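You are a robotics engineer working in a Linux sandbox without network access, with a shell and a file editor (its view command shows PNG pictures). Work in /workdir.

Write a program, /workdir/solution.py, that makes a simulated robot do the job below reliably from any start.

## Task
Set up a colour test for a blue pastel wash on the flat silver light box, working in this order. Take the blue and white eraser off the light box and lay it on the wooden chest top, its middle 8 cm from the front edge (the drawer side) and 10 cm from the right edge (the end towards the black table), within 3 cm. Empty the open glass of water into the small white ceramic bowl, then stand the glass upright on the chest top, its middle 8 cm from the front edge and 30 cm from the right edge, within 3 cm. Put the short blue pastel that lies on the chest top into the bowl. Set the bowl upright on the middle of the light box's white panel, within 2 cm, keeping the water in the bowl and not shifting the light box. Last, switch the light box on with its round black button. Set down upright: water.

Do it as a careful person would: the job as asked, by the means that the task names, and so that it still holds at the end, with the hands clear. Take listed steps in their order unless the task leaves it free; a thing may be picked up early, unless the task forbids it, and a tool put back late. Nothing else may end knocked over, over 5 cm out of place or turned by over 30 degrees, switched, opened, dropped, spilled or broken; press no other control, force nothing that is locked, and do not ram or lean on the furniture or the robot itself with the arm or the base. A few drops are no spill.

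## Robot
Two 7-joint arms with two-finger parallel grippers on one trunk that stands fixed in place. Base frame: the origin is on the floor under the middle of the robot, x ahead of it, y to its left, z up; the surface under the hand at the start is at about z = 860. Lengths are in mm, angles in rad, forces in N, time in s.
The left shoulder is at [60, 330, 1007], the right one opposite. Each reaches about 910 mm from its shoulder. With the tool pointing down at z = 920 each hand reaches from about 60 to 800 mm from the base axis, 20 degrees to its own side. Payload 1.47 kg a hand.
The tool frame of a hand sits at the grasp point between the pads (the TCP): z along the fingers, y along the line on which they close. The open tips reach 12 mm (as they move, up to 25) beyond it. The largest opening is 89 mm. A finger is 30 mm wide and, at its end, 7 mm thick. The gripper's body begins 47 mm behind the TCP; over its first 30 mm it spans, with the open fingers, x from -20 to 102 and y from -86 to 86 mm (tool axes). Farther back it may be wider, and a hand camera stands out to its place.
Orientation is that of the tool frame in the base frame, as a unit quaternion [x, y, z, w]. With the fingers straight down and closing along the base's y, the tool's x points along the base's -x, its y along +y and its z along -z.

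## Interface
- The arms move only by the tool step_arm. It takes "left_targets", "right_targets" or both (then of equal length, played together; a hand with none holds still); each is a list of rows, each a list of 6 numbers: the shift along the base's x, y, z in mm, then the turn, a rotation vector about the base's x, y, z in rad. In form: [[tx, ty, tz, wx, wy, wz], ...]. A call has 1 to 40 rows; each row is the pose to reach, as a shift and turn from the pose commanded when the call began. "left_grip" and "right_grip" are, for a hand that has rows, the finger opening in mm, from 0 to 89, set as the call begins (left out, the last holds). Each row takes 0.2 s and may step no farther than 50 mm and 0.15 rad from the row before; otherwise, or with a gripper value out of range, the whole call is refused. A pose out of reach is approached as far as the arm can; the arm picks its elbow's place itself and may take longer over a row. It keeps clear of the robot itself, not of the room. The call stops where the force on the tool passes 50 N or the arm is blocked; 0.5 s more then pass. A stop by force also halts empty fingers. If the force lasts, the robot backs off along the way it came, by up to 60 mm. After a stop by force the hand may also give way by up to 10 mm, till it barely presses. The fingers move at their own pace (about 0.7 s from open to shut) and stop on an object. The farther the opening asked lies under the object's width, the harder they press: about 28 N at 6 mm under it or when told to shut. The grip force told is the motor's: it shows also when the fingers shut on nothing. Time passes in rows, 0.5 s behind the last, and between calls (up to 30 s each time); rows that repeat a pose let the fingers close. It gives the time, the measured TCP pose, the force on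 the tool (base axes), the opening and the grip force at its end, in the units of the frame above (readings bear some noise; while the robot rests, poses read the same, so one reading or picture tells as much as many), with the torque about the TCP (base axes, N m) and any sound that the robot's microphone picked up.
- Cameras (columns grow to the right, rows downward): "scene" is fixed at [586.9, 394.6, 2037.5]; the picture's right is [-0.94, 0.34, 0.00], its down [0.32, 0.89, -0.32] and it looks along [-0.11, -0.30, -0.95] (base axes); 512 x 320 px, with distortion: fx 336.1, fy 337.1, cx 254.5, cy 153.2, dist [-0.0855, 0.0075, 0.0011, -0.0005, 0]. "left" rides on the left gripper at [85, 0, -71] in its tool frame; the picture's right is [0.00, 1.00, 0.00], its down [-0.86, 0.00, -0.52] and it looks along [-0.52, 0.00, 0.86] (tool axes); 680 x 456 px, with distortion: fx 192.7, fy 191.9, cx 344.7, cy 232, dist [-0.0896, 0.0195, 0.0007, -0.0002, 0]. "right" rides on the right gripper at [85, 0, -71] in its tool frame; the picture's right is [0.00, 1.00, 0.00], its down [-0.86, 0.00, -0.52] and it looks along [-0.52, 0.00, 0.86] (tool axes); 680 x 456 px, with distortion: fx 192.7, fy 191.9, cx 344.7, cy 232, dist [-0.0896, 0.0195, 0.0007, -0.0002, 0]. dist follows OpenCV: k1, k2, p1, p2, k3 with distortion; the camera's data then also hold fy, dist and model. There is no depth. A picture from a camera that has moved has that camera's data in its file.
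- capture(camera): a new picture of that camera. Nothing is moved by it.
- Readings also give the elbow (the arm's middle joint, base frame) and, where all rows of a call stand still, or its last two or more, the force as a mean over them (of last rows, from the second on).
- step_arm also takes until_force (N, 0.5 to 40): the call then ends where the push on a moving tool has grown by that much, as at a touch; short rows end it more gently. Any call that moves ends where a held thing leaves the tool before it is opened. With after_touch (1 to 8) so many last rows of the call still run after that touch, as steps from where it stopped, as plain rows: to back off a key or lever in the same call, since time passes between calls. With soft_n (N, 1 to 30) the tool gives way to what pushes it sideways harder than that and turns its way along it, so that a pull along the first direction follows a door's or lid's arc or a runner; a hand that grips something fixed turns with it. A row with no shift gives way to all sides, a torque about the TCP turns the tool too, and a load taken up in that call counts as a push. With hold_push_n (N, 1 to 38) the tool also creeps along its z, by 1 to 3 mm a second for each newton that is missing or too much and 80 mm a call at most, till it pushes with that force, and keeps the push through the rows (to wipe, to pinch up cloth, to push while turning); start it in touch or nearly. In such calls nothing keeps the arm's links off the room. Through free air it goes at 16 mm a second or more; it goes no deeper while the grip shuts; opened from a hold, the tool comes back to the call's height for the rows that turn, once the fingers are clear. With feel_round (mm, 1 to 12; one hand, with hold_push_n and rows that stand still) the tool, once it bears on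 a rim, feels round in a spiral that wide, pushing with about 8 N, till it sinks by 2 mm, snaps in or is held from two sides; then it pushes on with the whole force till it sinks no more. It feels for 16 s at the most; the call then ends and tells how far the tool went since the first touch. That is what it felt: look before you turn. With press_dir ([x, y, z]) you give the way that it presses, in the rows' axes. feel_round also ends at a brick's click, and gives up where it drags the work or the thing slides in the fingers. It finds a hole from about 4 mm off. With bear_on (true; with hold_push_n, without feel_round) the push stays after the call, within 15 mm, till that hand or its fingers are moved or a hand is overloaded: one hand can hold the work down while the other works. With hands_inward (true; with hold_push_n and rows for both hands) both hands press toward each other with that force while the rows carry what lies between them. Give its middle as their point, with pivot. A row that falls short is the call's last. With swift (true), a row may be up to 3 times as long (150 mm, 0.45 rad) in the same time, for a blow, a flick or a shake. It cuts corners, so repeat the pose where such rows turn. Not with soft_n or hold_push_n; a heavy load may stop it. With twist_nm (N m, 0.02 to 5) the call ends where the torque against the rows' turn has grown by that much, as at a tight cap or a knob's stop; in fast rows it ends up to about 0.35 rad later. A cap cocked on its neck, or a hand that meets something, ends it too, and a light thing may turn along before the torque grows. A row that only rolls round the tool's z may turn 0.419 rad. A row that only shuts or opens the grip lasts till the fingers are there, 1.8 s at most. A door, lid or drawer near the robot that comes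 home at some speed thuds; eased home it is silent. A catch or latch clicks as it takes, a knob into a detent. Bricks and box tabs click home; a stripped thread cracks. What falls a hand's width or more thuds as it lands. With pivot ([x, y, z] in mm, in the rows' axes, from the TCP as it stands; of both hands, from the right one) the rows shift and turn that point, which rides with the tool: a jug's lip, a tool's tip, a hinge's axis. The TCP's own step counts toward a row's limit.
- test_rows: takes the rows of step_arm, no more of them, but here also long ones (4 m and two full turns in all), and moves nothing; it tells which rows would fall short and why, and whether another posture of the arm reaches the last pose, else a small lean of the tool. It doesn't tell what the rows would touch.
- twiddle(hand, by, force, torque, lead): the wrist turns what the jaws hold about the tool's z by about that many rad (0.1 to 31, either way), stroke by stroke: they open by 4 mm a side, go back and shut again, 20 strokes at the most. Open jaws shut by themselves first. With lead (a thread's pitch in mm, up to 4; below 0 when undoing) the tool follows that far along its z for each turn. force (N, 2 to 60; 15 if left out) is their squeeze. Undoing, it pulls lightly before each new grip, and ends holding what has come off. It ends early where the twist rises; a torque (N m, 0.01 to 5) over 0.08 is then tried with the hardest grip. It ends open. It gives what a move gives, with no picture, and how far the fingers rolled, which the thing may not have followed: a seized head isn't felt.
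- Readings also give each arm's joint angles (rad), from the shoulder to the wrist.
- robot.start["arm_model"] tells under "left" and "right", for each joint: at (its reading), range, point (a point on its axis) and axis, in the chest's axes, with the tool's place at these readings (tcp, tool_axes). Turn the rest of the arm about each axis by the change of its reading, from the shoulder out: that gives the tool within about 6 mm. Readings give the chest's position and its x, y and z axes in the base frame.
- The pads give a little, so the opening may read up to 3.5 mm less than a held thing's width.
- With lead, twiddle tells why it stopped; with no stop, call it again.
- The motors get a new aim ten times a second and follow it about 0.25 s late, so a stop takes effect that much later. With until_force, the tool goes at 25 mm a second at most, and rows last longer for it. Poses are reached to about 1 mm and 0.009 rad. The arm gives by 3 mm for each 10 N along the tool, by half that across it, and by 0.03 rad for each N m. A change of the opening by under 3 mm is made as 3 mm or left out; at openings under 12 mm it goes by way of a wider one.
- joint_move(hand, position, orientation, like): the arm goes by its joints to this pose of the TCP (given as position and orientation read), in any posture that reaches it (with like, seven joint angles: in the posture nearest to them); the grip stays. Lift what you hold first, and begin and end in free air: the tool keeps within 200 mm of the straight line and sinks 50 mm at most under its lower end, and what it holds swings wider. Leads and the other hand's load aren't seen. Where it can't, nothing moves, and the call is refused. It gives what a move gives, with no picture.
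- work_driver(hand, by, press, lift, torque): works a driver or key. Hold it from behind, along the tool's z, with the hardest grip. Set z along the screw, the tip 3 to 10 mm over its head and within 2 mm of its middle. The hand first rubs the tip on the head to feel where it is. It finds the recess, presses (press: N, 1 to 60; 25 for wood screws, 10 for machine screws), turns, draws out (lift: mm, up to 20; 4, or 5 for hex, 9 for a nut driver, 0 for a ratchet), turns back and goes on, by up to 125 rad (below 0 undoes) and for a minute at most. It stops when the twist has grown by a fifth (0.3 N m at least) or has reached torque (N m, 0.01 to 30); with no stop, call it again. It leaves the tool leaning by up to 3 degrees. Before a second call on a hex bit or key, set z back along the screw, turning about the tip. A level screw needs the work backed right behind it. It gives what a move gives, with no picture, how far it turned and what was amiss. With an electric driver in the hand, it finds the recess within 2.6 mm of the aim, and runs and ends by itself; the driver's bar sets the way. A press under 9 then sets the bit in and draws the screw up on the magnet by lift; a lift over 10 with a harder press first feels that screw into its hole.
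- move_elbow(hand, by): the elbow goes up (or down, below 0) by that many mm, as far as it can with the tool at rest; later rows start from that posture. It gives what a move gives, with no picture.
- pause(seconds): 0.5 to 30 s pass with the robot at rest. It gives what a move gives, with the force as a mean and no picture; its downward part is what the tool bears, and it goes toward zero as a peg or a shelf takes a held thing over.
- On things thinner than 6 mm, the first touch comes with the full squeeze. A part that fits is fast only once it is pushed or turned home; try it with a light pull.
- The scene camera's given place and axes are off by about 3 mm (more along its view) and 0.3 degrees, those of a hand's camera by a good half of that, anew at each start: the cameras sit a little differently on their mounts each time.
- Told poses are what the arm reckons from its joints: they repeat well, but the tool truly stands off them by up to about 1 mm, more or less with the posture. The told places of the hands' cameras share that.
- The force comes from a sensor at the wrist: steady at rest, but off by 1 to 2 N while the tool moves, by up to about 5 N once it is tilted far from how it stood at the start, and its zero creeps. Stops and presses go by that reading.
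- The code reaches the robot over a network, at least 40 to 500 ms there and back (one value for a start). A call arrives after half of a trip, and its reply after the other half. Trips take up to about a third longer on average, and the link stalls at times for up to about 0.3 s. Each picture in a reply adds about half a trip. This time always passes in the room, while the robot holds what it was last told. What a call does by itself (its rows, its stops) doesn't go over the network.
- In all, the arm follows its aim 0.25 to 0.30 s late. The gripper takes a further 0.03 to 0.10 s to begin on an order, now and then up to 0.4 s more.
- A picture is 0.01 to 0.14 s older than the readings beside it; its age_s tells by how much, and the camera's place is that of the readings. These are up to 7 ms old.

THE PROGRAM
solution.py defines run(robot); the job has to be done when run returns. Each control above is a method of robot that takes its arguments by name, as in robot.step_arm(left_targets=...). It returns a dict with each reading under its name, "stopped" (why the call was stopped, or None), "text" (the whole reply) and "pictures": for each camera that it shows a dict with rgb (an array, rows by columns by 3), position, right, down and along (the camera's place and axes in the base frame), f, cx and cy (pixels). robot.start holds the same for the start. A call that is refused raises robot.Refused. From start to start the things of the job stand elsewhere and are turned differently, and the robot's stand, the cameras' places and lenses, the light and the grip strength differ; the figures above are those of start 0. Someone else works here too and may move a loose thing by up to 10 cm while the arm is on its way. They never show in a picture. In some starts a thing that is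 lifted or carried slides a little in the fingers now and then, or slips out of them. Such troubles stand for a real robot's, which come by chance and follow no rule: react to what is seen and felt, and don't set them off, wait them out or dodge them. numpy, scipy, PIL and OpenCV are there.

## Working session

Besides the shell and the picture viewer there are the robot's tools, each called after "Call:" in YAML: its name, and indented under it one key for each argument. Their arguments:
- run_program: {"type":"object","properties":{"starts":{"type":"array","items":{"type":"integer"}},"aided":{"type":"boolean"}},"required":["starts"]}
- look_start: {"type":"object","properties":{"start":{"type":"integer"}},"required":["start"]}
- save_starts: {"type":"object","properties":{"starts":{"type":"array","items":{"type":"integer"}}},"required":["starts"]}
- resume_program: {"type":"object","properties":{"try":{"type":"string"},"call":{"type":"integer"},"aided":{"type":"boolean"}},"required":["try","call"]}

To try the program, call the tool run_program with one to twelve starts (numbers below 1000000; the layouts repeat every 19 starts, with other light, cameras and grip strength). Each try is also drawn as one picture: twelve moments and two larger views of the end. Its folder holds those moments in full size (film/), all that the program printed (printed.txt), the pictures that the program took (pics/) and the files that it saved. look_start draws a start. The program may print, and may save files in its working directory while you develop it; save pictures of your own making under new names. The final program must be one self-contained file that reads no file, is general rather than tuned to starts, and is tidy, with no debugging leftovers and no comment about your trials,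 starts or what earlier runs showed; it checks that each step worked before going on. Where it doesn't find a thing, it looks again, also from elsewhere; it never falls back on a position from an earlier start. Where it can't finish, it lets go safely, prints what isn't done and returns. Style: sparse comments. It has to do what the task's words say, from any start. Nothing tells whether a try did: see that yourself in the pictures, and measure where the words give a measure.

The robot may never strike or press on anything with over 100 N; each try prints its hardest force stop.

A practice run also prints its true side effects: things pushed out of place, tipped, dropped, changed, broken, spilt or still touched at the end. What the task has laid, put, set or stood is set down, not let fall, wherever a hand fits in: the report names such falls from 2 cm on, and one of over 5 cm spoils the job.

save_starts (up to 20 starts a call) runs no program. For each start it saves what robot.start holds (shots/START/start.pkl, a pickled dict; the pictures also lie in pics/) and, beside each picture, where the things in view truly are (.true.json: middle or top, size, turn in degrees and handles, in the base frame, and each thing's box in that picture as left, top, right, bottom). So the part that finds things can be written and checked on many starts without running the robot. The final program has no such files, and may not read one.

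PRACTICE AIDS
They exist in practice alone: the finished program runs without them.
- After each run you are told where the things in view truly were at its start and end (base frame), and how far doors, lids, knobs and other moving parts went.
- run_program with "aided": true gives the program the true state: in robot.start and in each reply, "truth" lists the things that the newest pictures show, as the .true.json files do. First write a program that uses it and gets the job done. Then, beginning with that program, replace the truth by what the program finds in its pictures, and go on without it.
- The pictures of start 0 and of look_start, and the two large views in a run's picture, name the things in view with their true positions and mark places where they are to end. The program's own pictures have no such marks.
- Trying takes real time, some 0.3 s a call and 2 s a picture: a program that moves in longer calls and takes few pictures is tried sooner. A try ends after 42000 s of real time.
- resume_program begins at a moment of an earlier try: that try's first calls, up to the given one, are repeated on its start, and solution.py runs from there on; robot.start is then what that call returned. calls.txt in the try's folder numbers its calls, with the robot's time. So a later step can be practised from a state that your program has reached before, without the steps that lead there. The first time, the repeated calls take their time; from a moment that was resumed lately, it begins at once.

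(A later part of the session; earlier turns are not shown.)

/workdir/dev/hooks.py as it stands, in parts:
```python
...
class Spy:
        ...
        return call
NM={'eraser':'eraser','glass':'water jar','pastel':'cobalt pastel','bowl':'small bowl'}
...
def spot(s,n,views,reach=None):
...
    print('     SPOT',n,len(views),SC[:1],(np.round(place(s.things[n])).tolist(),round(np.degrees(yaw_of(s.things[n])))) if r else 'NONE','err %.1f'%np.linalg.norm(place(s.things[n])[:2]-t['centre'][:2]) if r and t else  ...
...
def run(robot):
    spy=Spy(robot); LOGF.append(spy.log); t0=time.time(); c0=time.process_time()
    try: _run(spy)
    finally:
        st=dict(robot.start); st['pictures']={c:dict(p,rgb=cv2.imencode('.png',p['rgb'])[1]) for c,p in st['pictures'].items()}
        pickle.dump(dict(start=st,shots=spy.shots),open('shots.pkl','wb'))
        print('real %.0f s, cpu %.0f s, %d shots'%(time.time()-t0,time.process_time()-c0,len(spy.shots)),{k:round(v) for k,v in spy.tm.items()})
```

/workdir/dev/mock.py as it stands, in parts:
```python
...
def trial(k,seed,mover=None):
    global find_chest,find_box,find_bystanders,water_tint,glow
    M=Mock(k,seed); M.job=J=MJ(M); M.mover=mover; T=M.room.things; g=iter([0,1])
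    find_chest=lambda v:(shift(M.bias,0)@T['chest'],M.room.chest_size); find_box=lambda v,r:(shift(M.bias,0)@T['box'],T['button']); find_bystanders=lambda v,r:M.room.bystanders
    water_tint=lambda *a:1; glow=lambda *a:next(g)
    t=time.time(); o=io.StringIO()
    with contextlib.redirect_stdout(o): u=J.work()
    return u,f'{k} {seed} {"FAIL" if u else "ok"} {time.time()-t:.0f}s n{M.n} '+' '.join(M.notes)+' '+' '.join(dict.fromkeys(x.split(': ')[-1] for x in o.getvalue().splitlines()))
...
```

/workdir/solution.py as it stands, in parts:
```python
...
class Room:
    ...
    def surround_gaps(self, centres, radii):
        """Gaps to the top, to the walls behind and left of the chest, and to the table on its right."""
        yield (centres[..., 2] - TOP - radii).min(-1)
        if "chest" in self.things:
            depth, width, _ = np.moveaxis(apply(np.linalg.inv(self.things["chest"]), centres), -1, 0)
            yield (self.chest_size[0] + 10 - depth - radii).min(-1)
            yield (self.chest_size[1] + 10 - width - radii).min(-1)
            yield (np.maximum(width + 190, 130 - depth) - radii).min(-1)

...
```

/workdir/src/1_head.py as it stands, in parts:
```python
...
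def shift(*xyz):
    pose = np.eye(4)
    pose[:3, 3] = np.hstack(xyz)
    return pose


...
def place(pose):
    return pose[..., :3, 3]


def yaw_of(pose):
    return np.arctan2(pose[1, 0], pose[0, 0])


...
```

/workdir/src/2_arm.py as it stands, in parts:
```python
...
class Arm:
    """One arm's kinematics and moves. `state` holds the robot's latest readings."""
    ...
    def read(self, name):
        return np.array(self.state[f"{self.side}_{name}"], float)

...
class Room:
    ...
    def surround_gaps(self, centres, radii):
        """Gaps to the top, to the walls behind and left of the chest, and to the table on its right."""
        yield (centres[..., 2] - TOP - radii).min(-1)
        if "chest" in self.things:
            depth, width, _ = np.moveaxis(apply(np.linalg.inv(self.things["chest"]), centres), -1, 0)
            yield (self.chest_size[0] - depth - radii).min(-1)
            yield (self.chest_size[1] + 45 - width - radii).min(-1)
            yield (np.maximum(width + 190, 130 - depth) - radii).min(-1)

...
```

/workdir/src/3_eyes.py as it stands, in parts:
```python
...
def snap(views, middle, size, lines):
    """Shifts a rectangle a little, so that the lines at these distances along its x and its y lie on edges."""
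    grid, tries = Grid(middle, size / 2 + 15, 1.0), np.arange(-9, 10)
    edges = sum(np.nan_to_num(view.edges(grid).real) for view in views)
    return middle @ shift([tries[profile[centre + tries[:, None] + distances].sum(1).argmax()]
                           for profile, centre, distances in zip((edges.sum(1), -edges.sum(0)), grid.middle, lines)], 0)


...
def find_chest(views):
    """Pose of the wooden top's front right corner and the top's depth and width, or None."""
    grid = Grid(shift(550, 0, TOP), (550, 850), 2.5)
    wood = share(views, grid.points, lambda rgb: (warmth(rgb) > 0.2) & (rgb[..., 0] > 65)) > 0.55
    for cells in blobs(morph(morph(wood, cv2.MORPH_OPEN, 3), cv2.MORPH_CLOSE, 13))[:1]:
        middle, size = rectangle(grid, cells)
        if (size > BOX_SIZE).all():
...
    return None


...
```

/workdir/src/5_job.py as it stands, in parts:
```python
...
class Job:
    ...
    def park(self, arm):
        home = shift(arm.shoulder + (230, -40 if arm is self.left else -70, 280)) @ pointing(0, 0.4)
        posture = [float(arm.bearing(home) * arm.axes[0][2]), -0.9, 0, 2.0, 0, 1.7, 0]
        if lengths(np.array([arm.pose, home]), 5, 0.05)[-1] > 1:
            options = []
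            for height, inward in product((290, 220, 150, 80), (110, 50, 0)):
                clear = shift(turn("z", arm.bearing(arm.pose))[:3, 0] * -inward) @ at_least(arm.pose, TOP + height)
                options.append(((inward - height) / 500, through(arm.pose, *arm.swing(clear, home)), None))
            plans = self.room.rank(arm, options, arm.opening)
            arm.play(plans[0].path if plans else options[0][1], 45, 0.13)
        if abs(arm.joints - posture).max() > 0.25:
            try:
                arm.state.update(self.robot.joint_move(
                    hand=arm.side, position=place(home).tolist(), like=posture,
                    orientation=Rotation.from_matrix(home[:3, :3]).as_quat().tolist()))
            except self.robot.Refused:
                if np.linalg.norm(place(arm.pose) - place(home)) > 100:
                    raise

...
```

View /workdir/dev/a.png

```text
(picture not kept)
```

```bash
cd /workdir; python - <<'E'
p='/workdir/src/2_arm.py'; s=open(p).read()
s=s.replace('self.chest_size[0] + 10 - depth','self.chest_size[0] - depth').replace('self.chest_size[1] + 10 - width','self.chest_size[1] + 45 - width')
open(p,'w').write(s)
p='/workdir/src/3_eyes.py'; s=open(p).read()
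s=s.replace('''            corner = -np.round(size / 2).astype(int)
            return snap(views, middle, size, corner[:, None]) @ shift(corner, 0), size''','''            half = np.round(size / 2).astype(int)
            near, far = (snap(views, middle, size, corner[:, None]) @ shift(corner, 0) for corner in (-half, half))
            return near, place(np.linalg.inv(near) @ far)[:2]''')
open(p,'w').write(s)
p='/workdir/src/5_job.py'; s=open(p).read()
s=s.replace('0 if arm is self.left else -70','-40 if arm is self.left else -70').replace('(0, 50, 110))','(110, 50, 0))')
open(p,'w').write(s)
p='/workdir/dev/hooks.py'; s=open(p).read()
s=s.replace('''def run(robot):
    spy=Spy(robot)''','''NM={'eraser':'eraser','glass':'water jar','pastel':'cobalt pastel','bowl':'small bowl'}
_spot,_best,_held,_tint,_glow,_load=Job.spot,best,find_held_glass,water_tint,glow,Arm.load
SC=[]; LOGF=[]
def best(m,l):
    SC.append(round(float(max([x[0] for x in m],default=0)),2)); return _best(m,l)
def spot(s,n,views,reach=None):
    SC.clear(); r=_spot(s,n,views,reach); t=s.robot.T.get(NM[n])
    print('     SPOT',n,len(views),SC[:1],(np.round(place(s.things[n])).tolist(),round(np.degrees(yaw_of(s.things[n])))) if r else 'NONE','err %.1f'%np.linalg.norm(place(s.things[n])[:2]-t['centre'][:2]) if r and t else '',file=s.robot.log); return r
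Job.spot=spot
def find_held_glass(v,p):
    r=_held(v,p); print('     HELD',SC[-1],None if r is None else np.round(place(np.linalg.inv(p)@r)),file=LOGF[0]); return r
def water_tint(*a):
    r=_tint(*a); print('     TINT %.3f'%r,file=LOGF[0]); return r
def glow(*a):
    r=_glow(*a); print('     GLOW %.2f'%r,file=LOGF[0]); return r
def load(*a):
    r=_load(*a); print('     LOAD %.2f'%r,file=LOGF[0]); return r
Arm.load=load
def run(robot):
    spy=Spy(robot); LOGF.append(spy.log)''')
open(p,'w').write(s)
E
cd dev; export OMP_NUM_THREADS=1 OPENBLAS_NUM_THREADS=1; sed -i 's/m\[0\]>.005/m[0]>.06/' mock.py; (python t_survey.py | cut -c1-50 > m1.txt & python mock.py '(4,3,11)' > m0.txt; wait); cat m0.txt m1.txt; ../build.sh dev/hooks.py
cat > moved.py <<'E'
from mock import *
for seed in range(int(sys.argv[1]),int(sys.argv[2]),2):
    n=['pastel','glass','bowl','pastel','eraser'][seed%5] if len(sys.argv)<4 else sys.argv[3]
    print(trial(seed%19,seed,n)[1],flush=True)
E
nohup python moved.py 0 190 > mv0.txt 2>&1 &
nohup python moved.py 1 190 > mv1.txt 2>&1 &
```

```text
4 0 ok 21s n90 take:l2.2/w22,42,0.0 set:l2.1/z46 take:r0.5/w74,89,1.0 brin:r0.5/z46,78 set:r0.2/z46 take:l1.6/w14,34,0.2 brin:l1.5/z46 take:l1.9/w5,26,0.3 set:l1.8/z46 reac:r0.0 
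3 0 ok 42s n90 take:l2.4/w22,42,0.0 set:l2.3/z46 take:r0.4/w74,89,1.0 brin:r0.4/z46,78 set:r0.2/z46 take:r1.5/w14,34,0.2 brin:r1.4/z46 take:l1.8/w5,26,0.3 set:l1.7/z46 reac:l0.0 
11 0 ok 27s n89 take:l2.5/w22,42,0.0 set:l2.5/z46 take:l1.9/w74,89,1.0 brin:l1.9/z46,78 set:l0.3/z46 take:r5.0/w29,49,0.2 brin:r2.6/z46 take:l1.9/w5,26,0.3 set:l2.0/z46 reac:l0.0 
 1 chest(6,2)[519. 861.] 0.0 box(3,1) 0.0 but(4,1)
 2 chest(5,3)[518. 855.] 0.0 box(0,0) 0.0 but(1,2)
 3 chest(6,4)[517. 850.] 0.0 box(0,-3) -0.6 but(2,
 4 rough(4,-1) chest(4,-2)[516. 855.] 0.0 box(-2,-
 5 rough(7,2) chest(7,2)[518. 858.] 0.0 box(3,0) 0
 6 rough(5,2) chest(4,2)[519. 859.] 0.0 box(0,0) 0
 7 rough(4,0) chest(4,2)[518. 857.] 0.0 box(0,0) 0
 8 rough(2,-2) chest(10,-2)[518. 854.] 0.4 box(2,-
 9 rough(4,0) chest(4,0)[520. 860.] 0.0 box(0,0) 0
11 rough(4,1) chest(6,-1)[522. 862.] 0.0 box(4,0) 
12 rough(6,0) chest(6,2)[517. 856.] 0.0 box(1,-1) 
13 rough(5,2) chest(6,3)[520. 861.] 0.0 box(2,2) 0
15 rough(5,2) chest(3,2)[527. 852.] 0.0 box(-2,-2)
16 rough(5,3) chest(4,3)[523. 870.] 0.0 box(1,4) 0
17 rough(6,1) chest(5,-1)[522. 864.] 0.0 box(2,1) 
1223 solution.py
```

Call:
run_program:
  starts: [0,10,11,12,14,18]
  aided: true

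```text
start 0: the program ran to its end; ended at 352 s after 171 calls; force stops 0; side effects: none; picture: runs/009_start0/film.png
truly, at the start (base frame, mm): eraser middle [469.0, 290.0, 888.0], turned -90.0 degrees; chest top top [534.0, 110.0, 860.0], turned -90.0 degrees; water jar middle [520.0, 0.0, 910.0], turned -90.0 degrees; small bowl middle [457.0, -236.0, 883.0], turned 45.0 degrees; cobalt pastel middle [579.0, 19.0, 866.0], turned 90.0 degrees; light box top top [489.0, 290.0, 882.0], turned -90.0 degrees; light box power button middle [340.0, 125.0, 882.0], slid to -0.0 (shut 0.0, open 2.0); light box middle [480.0, 290.0, 871.0], turned -90.0 degrees; plant sprayer trigger middle [640.0, -201.0, 1040.0], turned to -0.0 degrees (shut 0.0, open 20.0); jar lid middle [650.0, -90.0, 984.0], turned -90.0 degrees; plant sprayer middle [650.0, -230.0, 972.0], turned -70.0 degrees; rice jar middle [650.0, -90.0, 924.0], turned -90.0 degrees
truly, at the end (base frame, mm): eraser middle [355.0, -211.0, 866.0], turned -156.0 degrees; chest top top [534.0, 110.0, 860.0], turned -90.0 degrees; water jar middle [354.0, -17.0, 910.0], turned -124.0 degrees; small bowl middle [489.0, 292.0, 905.0], turned 48.0 degrees; light box top top [489.0, 290.0, 882.0], turned -90.0 degrees; light box power button middle [340.0, 125.0, 882.0], slid to -0.0 (shut 0.0, open 2.0); light box middle [480.0, 290.0, 871.0], turned -90.0 degrees; desk fan vanes middle [570.0, -632.0, 1065.0], turned to 0.0 degrees (shut 0.0, open 180.0)
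truly, parts that move: light box power button slides from 0 (shut) to 2 (open) mm: -0 at the start, -0 to 2 on the way, -0 at the end; plant sprayer trigger turns from 0 (shut) to 20 (open) degrees: -0 at the start, -0 to -0 on the way, -0 at the end; desk fan vanes turns from 0 (shut) to 180 (open) degrees: 0 at the start, 0 to 0 on the way, 0 at the end; top chest drawer slides from 0 (shut) to 413 (open) mm: 0 at the start, 0 to 0 on the way, 0 at the end; second chest drawer slides from 0 (shut) to 413 (open) mm: 0 at the start, 0 to 0 on the way, 0 at the end
Trying to lay the eraser on the chest top: the eraser slipped out of the fingers.
Trying to empty the glass into the bowl: it found no way there; nothing moved.
The colour test is set up.
real 1119 s, cpu 47 s, 52 shots {'step_arm': 905, 'joint_move': 22, 'capture': 64, 'test_rows': 33, 'pause': 29}

start 10: the program ran to its end; ended at 343 s after 147 calls; force stops 0; side effects: none; picture: runs/009_start10/film.png
truly, at the start (base frame, mm): eraser middle [469.0, 290.0, 888.0], turned -90.0 degrees; chest top top [534.0, 110.0, 860.0], turned -90.0 degrees; water jar middle [520.0, 0.0, 910.0], turned -90.0 degrees; small bowl middle [504.0, -143.0, 883.0], turned 121.0 degrees; cobalt pastel middle [410.0, 50.0, 866.0], turned 145.0 degrees; light box top top [489.0, 290.0, 882.0], turned -90.0 degrees; light box power button middle [340.0, 125.0, 882.0], slid to -0.0 (shut 0.0, open 2.0); light box middle [480.0, 290.0, 871.0], turned -90.0 degrees; plant sprayer trigger middle [639.0, -201.0, 1040.0], turned to -0.0 degrees (shut 0.0, open 20.0); jar lid middle [650.0, -90.0, 984.0], turned -90.0 degrees; plant sprayer middle [650.0, -230.0, 972.0], turned -70.0 degrees; rice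 jar middle [650.0, -90.0, 924.0], turned -90.0 degrees
truly, at the end (base frame, mm): eraser middle [352.0, -223.0, 866.0], turned -90.0 degrees; chest top top [534.0, 110.0, 860.0], turned -90.0 degrees; water jar middle [346.0, -31.0, 910.0], turned -124.0 degrees; small bowl middle [489.0, 290.0, 905.0], turned 122.0 degrees; cobalt pastel middle [490.0, 292.0, 895.0], turned 144.0 degrees; light box top top [489.0, 290.0, 882.0], turned -90.0 degrees; light box power button middle [340.0, 125.0, 882.0], slid to -0.0 (shut 0.0, open 2.0); light box middle [480.0, 290.0, 871.0], turned -90.0 degrees; desk fan vanes middle [570.0, -632.0, 1065.0], turned to 0.0 degrees (shut 0.0, open 180.0)
truly, parts that move: light box power button slides from 0 (shut) to 2 (open) mm: -0 at the start, -0 to 1.5 on the way, -0 at the end; plant sprayer trigger turns from 0 (shut) to 20 (open) degrees: -0 at the start, -0 to -0 on the way, -0 at the end; desk fan vanes turns from 0 (shut) to 180 (open) degrees: 0 at the start, 0 to 0 on the way, 0 at the end; top chest drawer slides from 0 (shut) to 413 (open) mm: 0 at the start, 0 to 0 on the way, 0 at the end; second chest drawer slides from 0 (shut) to 413 (open) mm: 0 at the start, 0 to 0 on the way, 0 at the end
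The colour test is set up.
real 1043 s, cpu 39 s, 45 shots {'step_arm': 836, 'joint_move': 22, 'capture': 73, 'test_rows': 24, 'pause': 19}

start 11: the program ran to its end; ended at 435 s after 183 calls; force stops 0; side effects: none; picture: runs/009_start11/film.png
truly, at the start (base frame, mm): eraser middle [519.0, 290.0, 888.0], turned -90.0 degrees; chest top top [584.0, 110.0, 860.0], turned -90.0 degrees; water jar middle [601.0, -29.0, 910.0], turned -87.0 degrees; small bowl middle [496.0, -249.0, 883.0], turned -80.0 degrees; cobalt pastel middle [488.0, -159.0, 866.0], turned -9.0 degrees; light box top top [539.0, 290.0, 882.0], turned -90.0 degrees; light box power button middle [390.0, 125.0, 882.0], slid to -0.0 (shut 0.0, open 2.0); light box middle [530.0, 290.0, 871.0], turned -90.0 degrees; plant sprayer trigger middle [689.0, -201.0, 1040.0], turned to -0.0 degrees (shut 0.0, open 20.0); jar lid middle [700.0, -90.0, 984.0], turned -90.0 degrees
truly, at the end (base frame, mm): eraser middle [398.0, -208.0, 866.0], turned -56.0 degrees; chest top top [584.0, 110.0, 860.0], turned -90.0 degrees; water jar middle [407.0, -15.0, 910.0], turned -87.0 degrees; small bowl middle [496.0, -249.0, 883.0], turned -80.0 degrees; cobalt pastel middle [488.0, -159.0, 866.0], turned -9.0 degrees; light box top top [539.0, 290.0, 882.0], turned -90.0 degrees; light box power button middle [390.0, 125.0, 882.0], slid to -0.0 (shut 0.0, open 2.0); light box middle [530.0, 290.0, 871.0], turned -90.0 degrees
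truly, parts that move: light box power button slides from 0 (shut) to 2 (open) mm: -0 at the start, -0 to -0 on the way, -0 at the end; plant sprayer trigger turns from 0 (shut) to 20 (open) degrees: -0 at the start, -0 to -0 on the way, -0 at the end; top chest drawer slides from 0 (shut) to 413 (open) mm: 0 at the start, 0 to 0 on the way, 0 at the end; second chest drawer slides from 0 (shut) to 413 (open) mm: 0 at the start, 0 to 0 on the way, 0 at the end; desk fan vanes turns from 0 (shut) to 180 (open) degrees: 0 at the start, 0 to 0 on the way, 0 at the end
Trying to put the pastel into the bowl: the pastel is no longer where it was.
Trying to put the pastel into the bowl: the pastel is no longer where it was.
Trying to put the pastel into the bowl: the pastel is no longer where it was.
Trying to put the pastel into the bowl: the pastel is no longer where it was.
Trying to put the pastel into the bowl: the pastel is no longer where it was.
Trying to put the pastel into the bowl: the pastel is no longer where it was.
Not done: put the pastel into the bowl; set the bowl on the panel; switch the light box on.
real 1162 s, cpu 68 s, 64 shots {'step_arm': 865, 'joint_move': 32, 'capture': 95, 'test_rows': 43, 'pause': 22}

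start 12: the program ran to its end; ended at 373 s after 172 calls; force stops 0; side effects: none; picture: runs/009_start12/film.png
truly, at the start (base frame, mm): eraser middle [519.0, 290.0, 888.0], turned -90.0 degrees; chest top top [584.0, 110.0, 860.0], turned -90.0 degrees; water jar middle [653.0, 14.0, 910.0], turned 179.0 degrees; small bowl middle [542.0, -197.0, 883.0], turned 36.0 degrees; cobalt pastel middle [389.0, -148.0, 866.0], turned -126.0 degrees; light box top top [539.0, 290.0, 882.0], turned -90.0 degrees; light box power button middle [390.0, 125.0, 882.0], slid to -0.0 (shut 0.0, open 2.0); light box middle [530.0, 290.0, 871.0], turned -90.0 degrees; plant sprayer trigger middle [690.0, -201.0, 1040.0], turned to -0.0 degrees (shut 0.0, open 20.0); jar lid middle [700.0, -90.0, 984.0], turned -90.0 degrees
truly, at the end (base frame, mm): eraser middle [400.0, -222.0, 866.0], turned -90.0 degrees; chest top top [584.0, 110.0, 860.0], turned -90.0 degrees; water jar middle [406.0, -20.0, 910.0], turned 137.0 degrees; small bowl middle [538.0, 285.0, 905.0], turned 35.0 degrees; light box top top [539.0, 290.0, 882.0], turned -90.0 degrees; light box power button middle [390.0, 125.0, 882.0], slid to -0.0 (shut 0.0, open 2.0); light box middle [530.0, 290.0, 871.0], turned -90.0 degrees
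truly, parts that move: light box power button slides from 0 (shut) to 2 (open) mm: -0 at the start, -0 to 2 on the way, -0 at the end; plant sprayer trigger turns from 0 (shut) to 20 (open) degrees: -0 at the start, -0 to -0 on the way, -0 at the end; top chest drawer slides from 0 (shut) to 413 (open) mm: 0 at the start, 0 to 0 on the way, 0 at the end; second chest drawer slides from 0 (shut) to 413 (open) mm: 0 at the start, 0 to 0 on the way, 0 at the end; desk fan vanes turns from 0 (shut) to 180 (open) degrees: 0 at the start, 0 to 0 on the way, 0 at the end
Trying to empty the glass into the bowl: the glass slipped out of the fingers.
The colour test is set up.
real 1713 s, cpu 55 s, 53 shots {'step_arm': 1247, 'joint_move': 63, 'capture': 87, 'test_rows': 190, 'pause': 41}

start 14: the program ran to its end; ended at 312 s after 145 calls; force stops 0; side effects: none; picture: runs/009_start14/film.png
truly, at the start (base frame, mm): eraser middle [469.0, 290.0, 888.0], turned -90.0 degrees; chest top top [534.0, 110.0, 860.0], turned -90.0 degrees; water jar middle [520.0, 0.0, 910.0], turned -90.0 degrees; small bowl middle [486.0, -133.0, 883.0], turned 151.0 degrees; cobalt pastel middle [398.0, 56.0, 866.0], turned 176.0 degrees; light box top top [489.0, 290.0, 882.0], turned -90.0 degrees; light box power button middle [340.0, 125.0, 882.0], slid to -0.0 (shut 0.0, open 2.0); light box middle [480.0, 290.0, 871.0], turned -90.0 degrees; plant sprayer trigger middle [639.0, -201.0, 1040.0], turned to -0.0 degrees (shut 0.0, open 20.0); jar lid middle [650.0, -90.0, 984.0], turned -90.0 degrees
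truly, at the end (base frame, mm): eraser middle [353.0, -218.0, 866.0], turned -91.0 degrees; chest top top [534.0, 110.0, 860.0], turned -90.0 degrees; water jar middle [348.0, -29.0, 910.0], turned -124.0 degrees; small bowl middle [490.0, 292.0, 905.0], turned 153.0 degrees; cobalt pastel middle [493.0, 297.0, 895.0], turned 177.0 degrees; light box top top [489.0, 290.0, 882.0], turned -90.0 degrees; light box power button middle [340.0, 125.0, 882.0], slid to -0.0 (shut 0.0, open 2.0); light box middle [480.0, 290.0, 871.0], turned -90.0 degrees; desk fan vanes middle [570.0, -632.0, 1065.0], turned to 0.0 degrees (shut 0.0, open 180.0)
truly, parts that move: light box power button slides from 0 (shut) to 2 (open) mm: -0 at the start, -0 to 1.4 on the way, -0 at the end; plant sprayer trigger turns from 0 (shut) to 20 (open) degrees: -0 at the start, -0 to -0 on the way, -0 at the end; desk fan vanes turns from 0 (shut) to 180 (open) degrees: 0 at the start, 0 to 0 on the way, 0 at the end; top chest drawer slides from 0 (shut) to 413 (open) mm: 0 at the start, 0 to 0 on the way, 0 at the end; second chest drawer slides from 0 (shut) to 413 (open) mm: 0 at the start, 0 to 0 on the way, 0 at the end
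The colour test is set up.
real 958 s, cpu 33 s, 45 shots {'step_arm': 776, 'capture': 64, 'joint_move': 18, 'test_rows': 25, 'pause': 18}

start 18: the program ran to its end; ended at 326 s after 146 calls; force stops 0; side effects: none; picture: runs/009_start18/film.png
truly, at the start (base frame, mm): eraser middle [469.0, 290.0, 888.0], turned -90.0 degrees; chest top top [534.0, 110.0, 860.0], turned -90.0 degrees; water jar middle [405.0, -47.0, 910.0], turned -161.0 degrees; small bowl middle [484.0, -259.0, 883.0], turned 76.0 degrees; cobalt pastel middle [329.0, -150.0, 866.0], turned 176.0 degrees; light box top top [489.0, 290.0, 882.0], turned -90.0 degrees; light box power button middle [340.0, 125.0, 882.0], slid to -0.0 (shut 0.0, open 2.0); light box middle [480.0, 290.0, 871.0], turned -90.0 degrees; plant sprayer trigger middle [639.0, -201.0, 1040.0], turned to -0.0 degrees (shut 0.0, open 20.0); jar lid middle [650.0, -90.0, 984.0], turned -90.0 degrees; rice jar middle [650.0, -90.0, 924.0], turned -90.0 degrees; plant sprayer middle [650.0, -230.0, 972.0], turned -70.0 degrees; top chest drawer middle [467.0, 110.0, 756.0], slid to 0.0 (shut 0.0, open 413.0)
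truly, at the end (base frame, mm): eraser middle [358.0, -216.0, 866.0], turned -37.0 degrees; chest top top [534.0, 110.0, 860.0], turned -90.0 degrees; water jar middle [352.0, -18.0, 910.0], turned -179.0 degrees; small bowl middle [487.0, 294.0, 905.0], turned 77.0 degrees; light box top top [489.0, 290.0, 882.0], turned -90.0 degrees; light box middle [480.0, 290.0, 871.0], turned -90.0 degrees; desk fan vanes middle [570.0, -632.0, 1065.0], turned to 0.0 degrees (shut 0.0, open 180.0)
truly, parts that move: light box power button slides from 0 (shut) to 2 (open) mm: -0 at the start, -0 to 2 on the way, -0 at the end; plant sprayer trigger turns from 0 (shut) to 20 (open) degrees: -0 at the start, -0 to -0 on the way, -0 at the end; top chest drawer slides from 0 (shut) to 413 (open) mm: 0 at the start, 0 to 0 on the way, 0 at the end; desk fan vanes turns from 0 (shut) to 180 (open) degrees: 0 at the start, 0 to 0 on the way, 0 at the end; second chest drawer slides from 0 (shut) to 413 (open) mm: 0 at the start, 0 to 0 on the way, 0 at the end; desk fan speed dial turns from 0 (shut) to 120 (open) degrees: 0 at the start, 0 to 0 on the way, 0 at the end
The colour test is set up.
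real 1070 s, cpu 51 s, 45 shots {'step_arm': 853, 'joint_move': 18, 'capture': 57, 'test_rows': 37, 'pause': 17}
```

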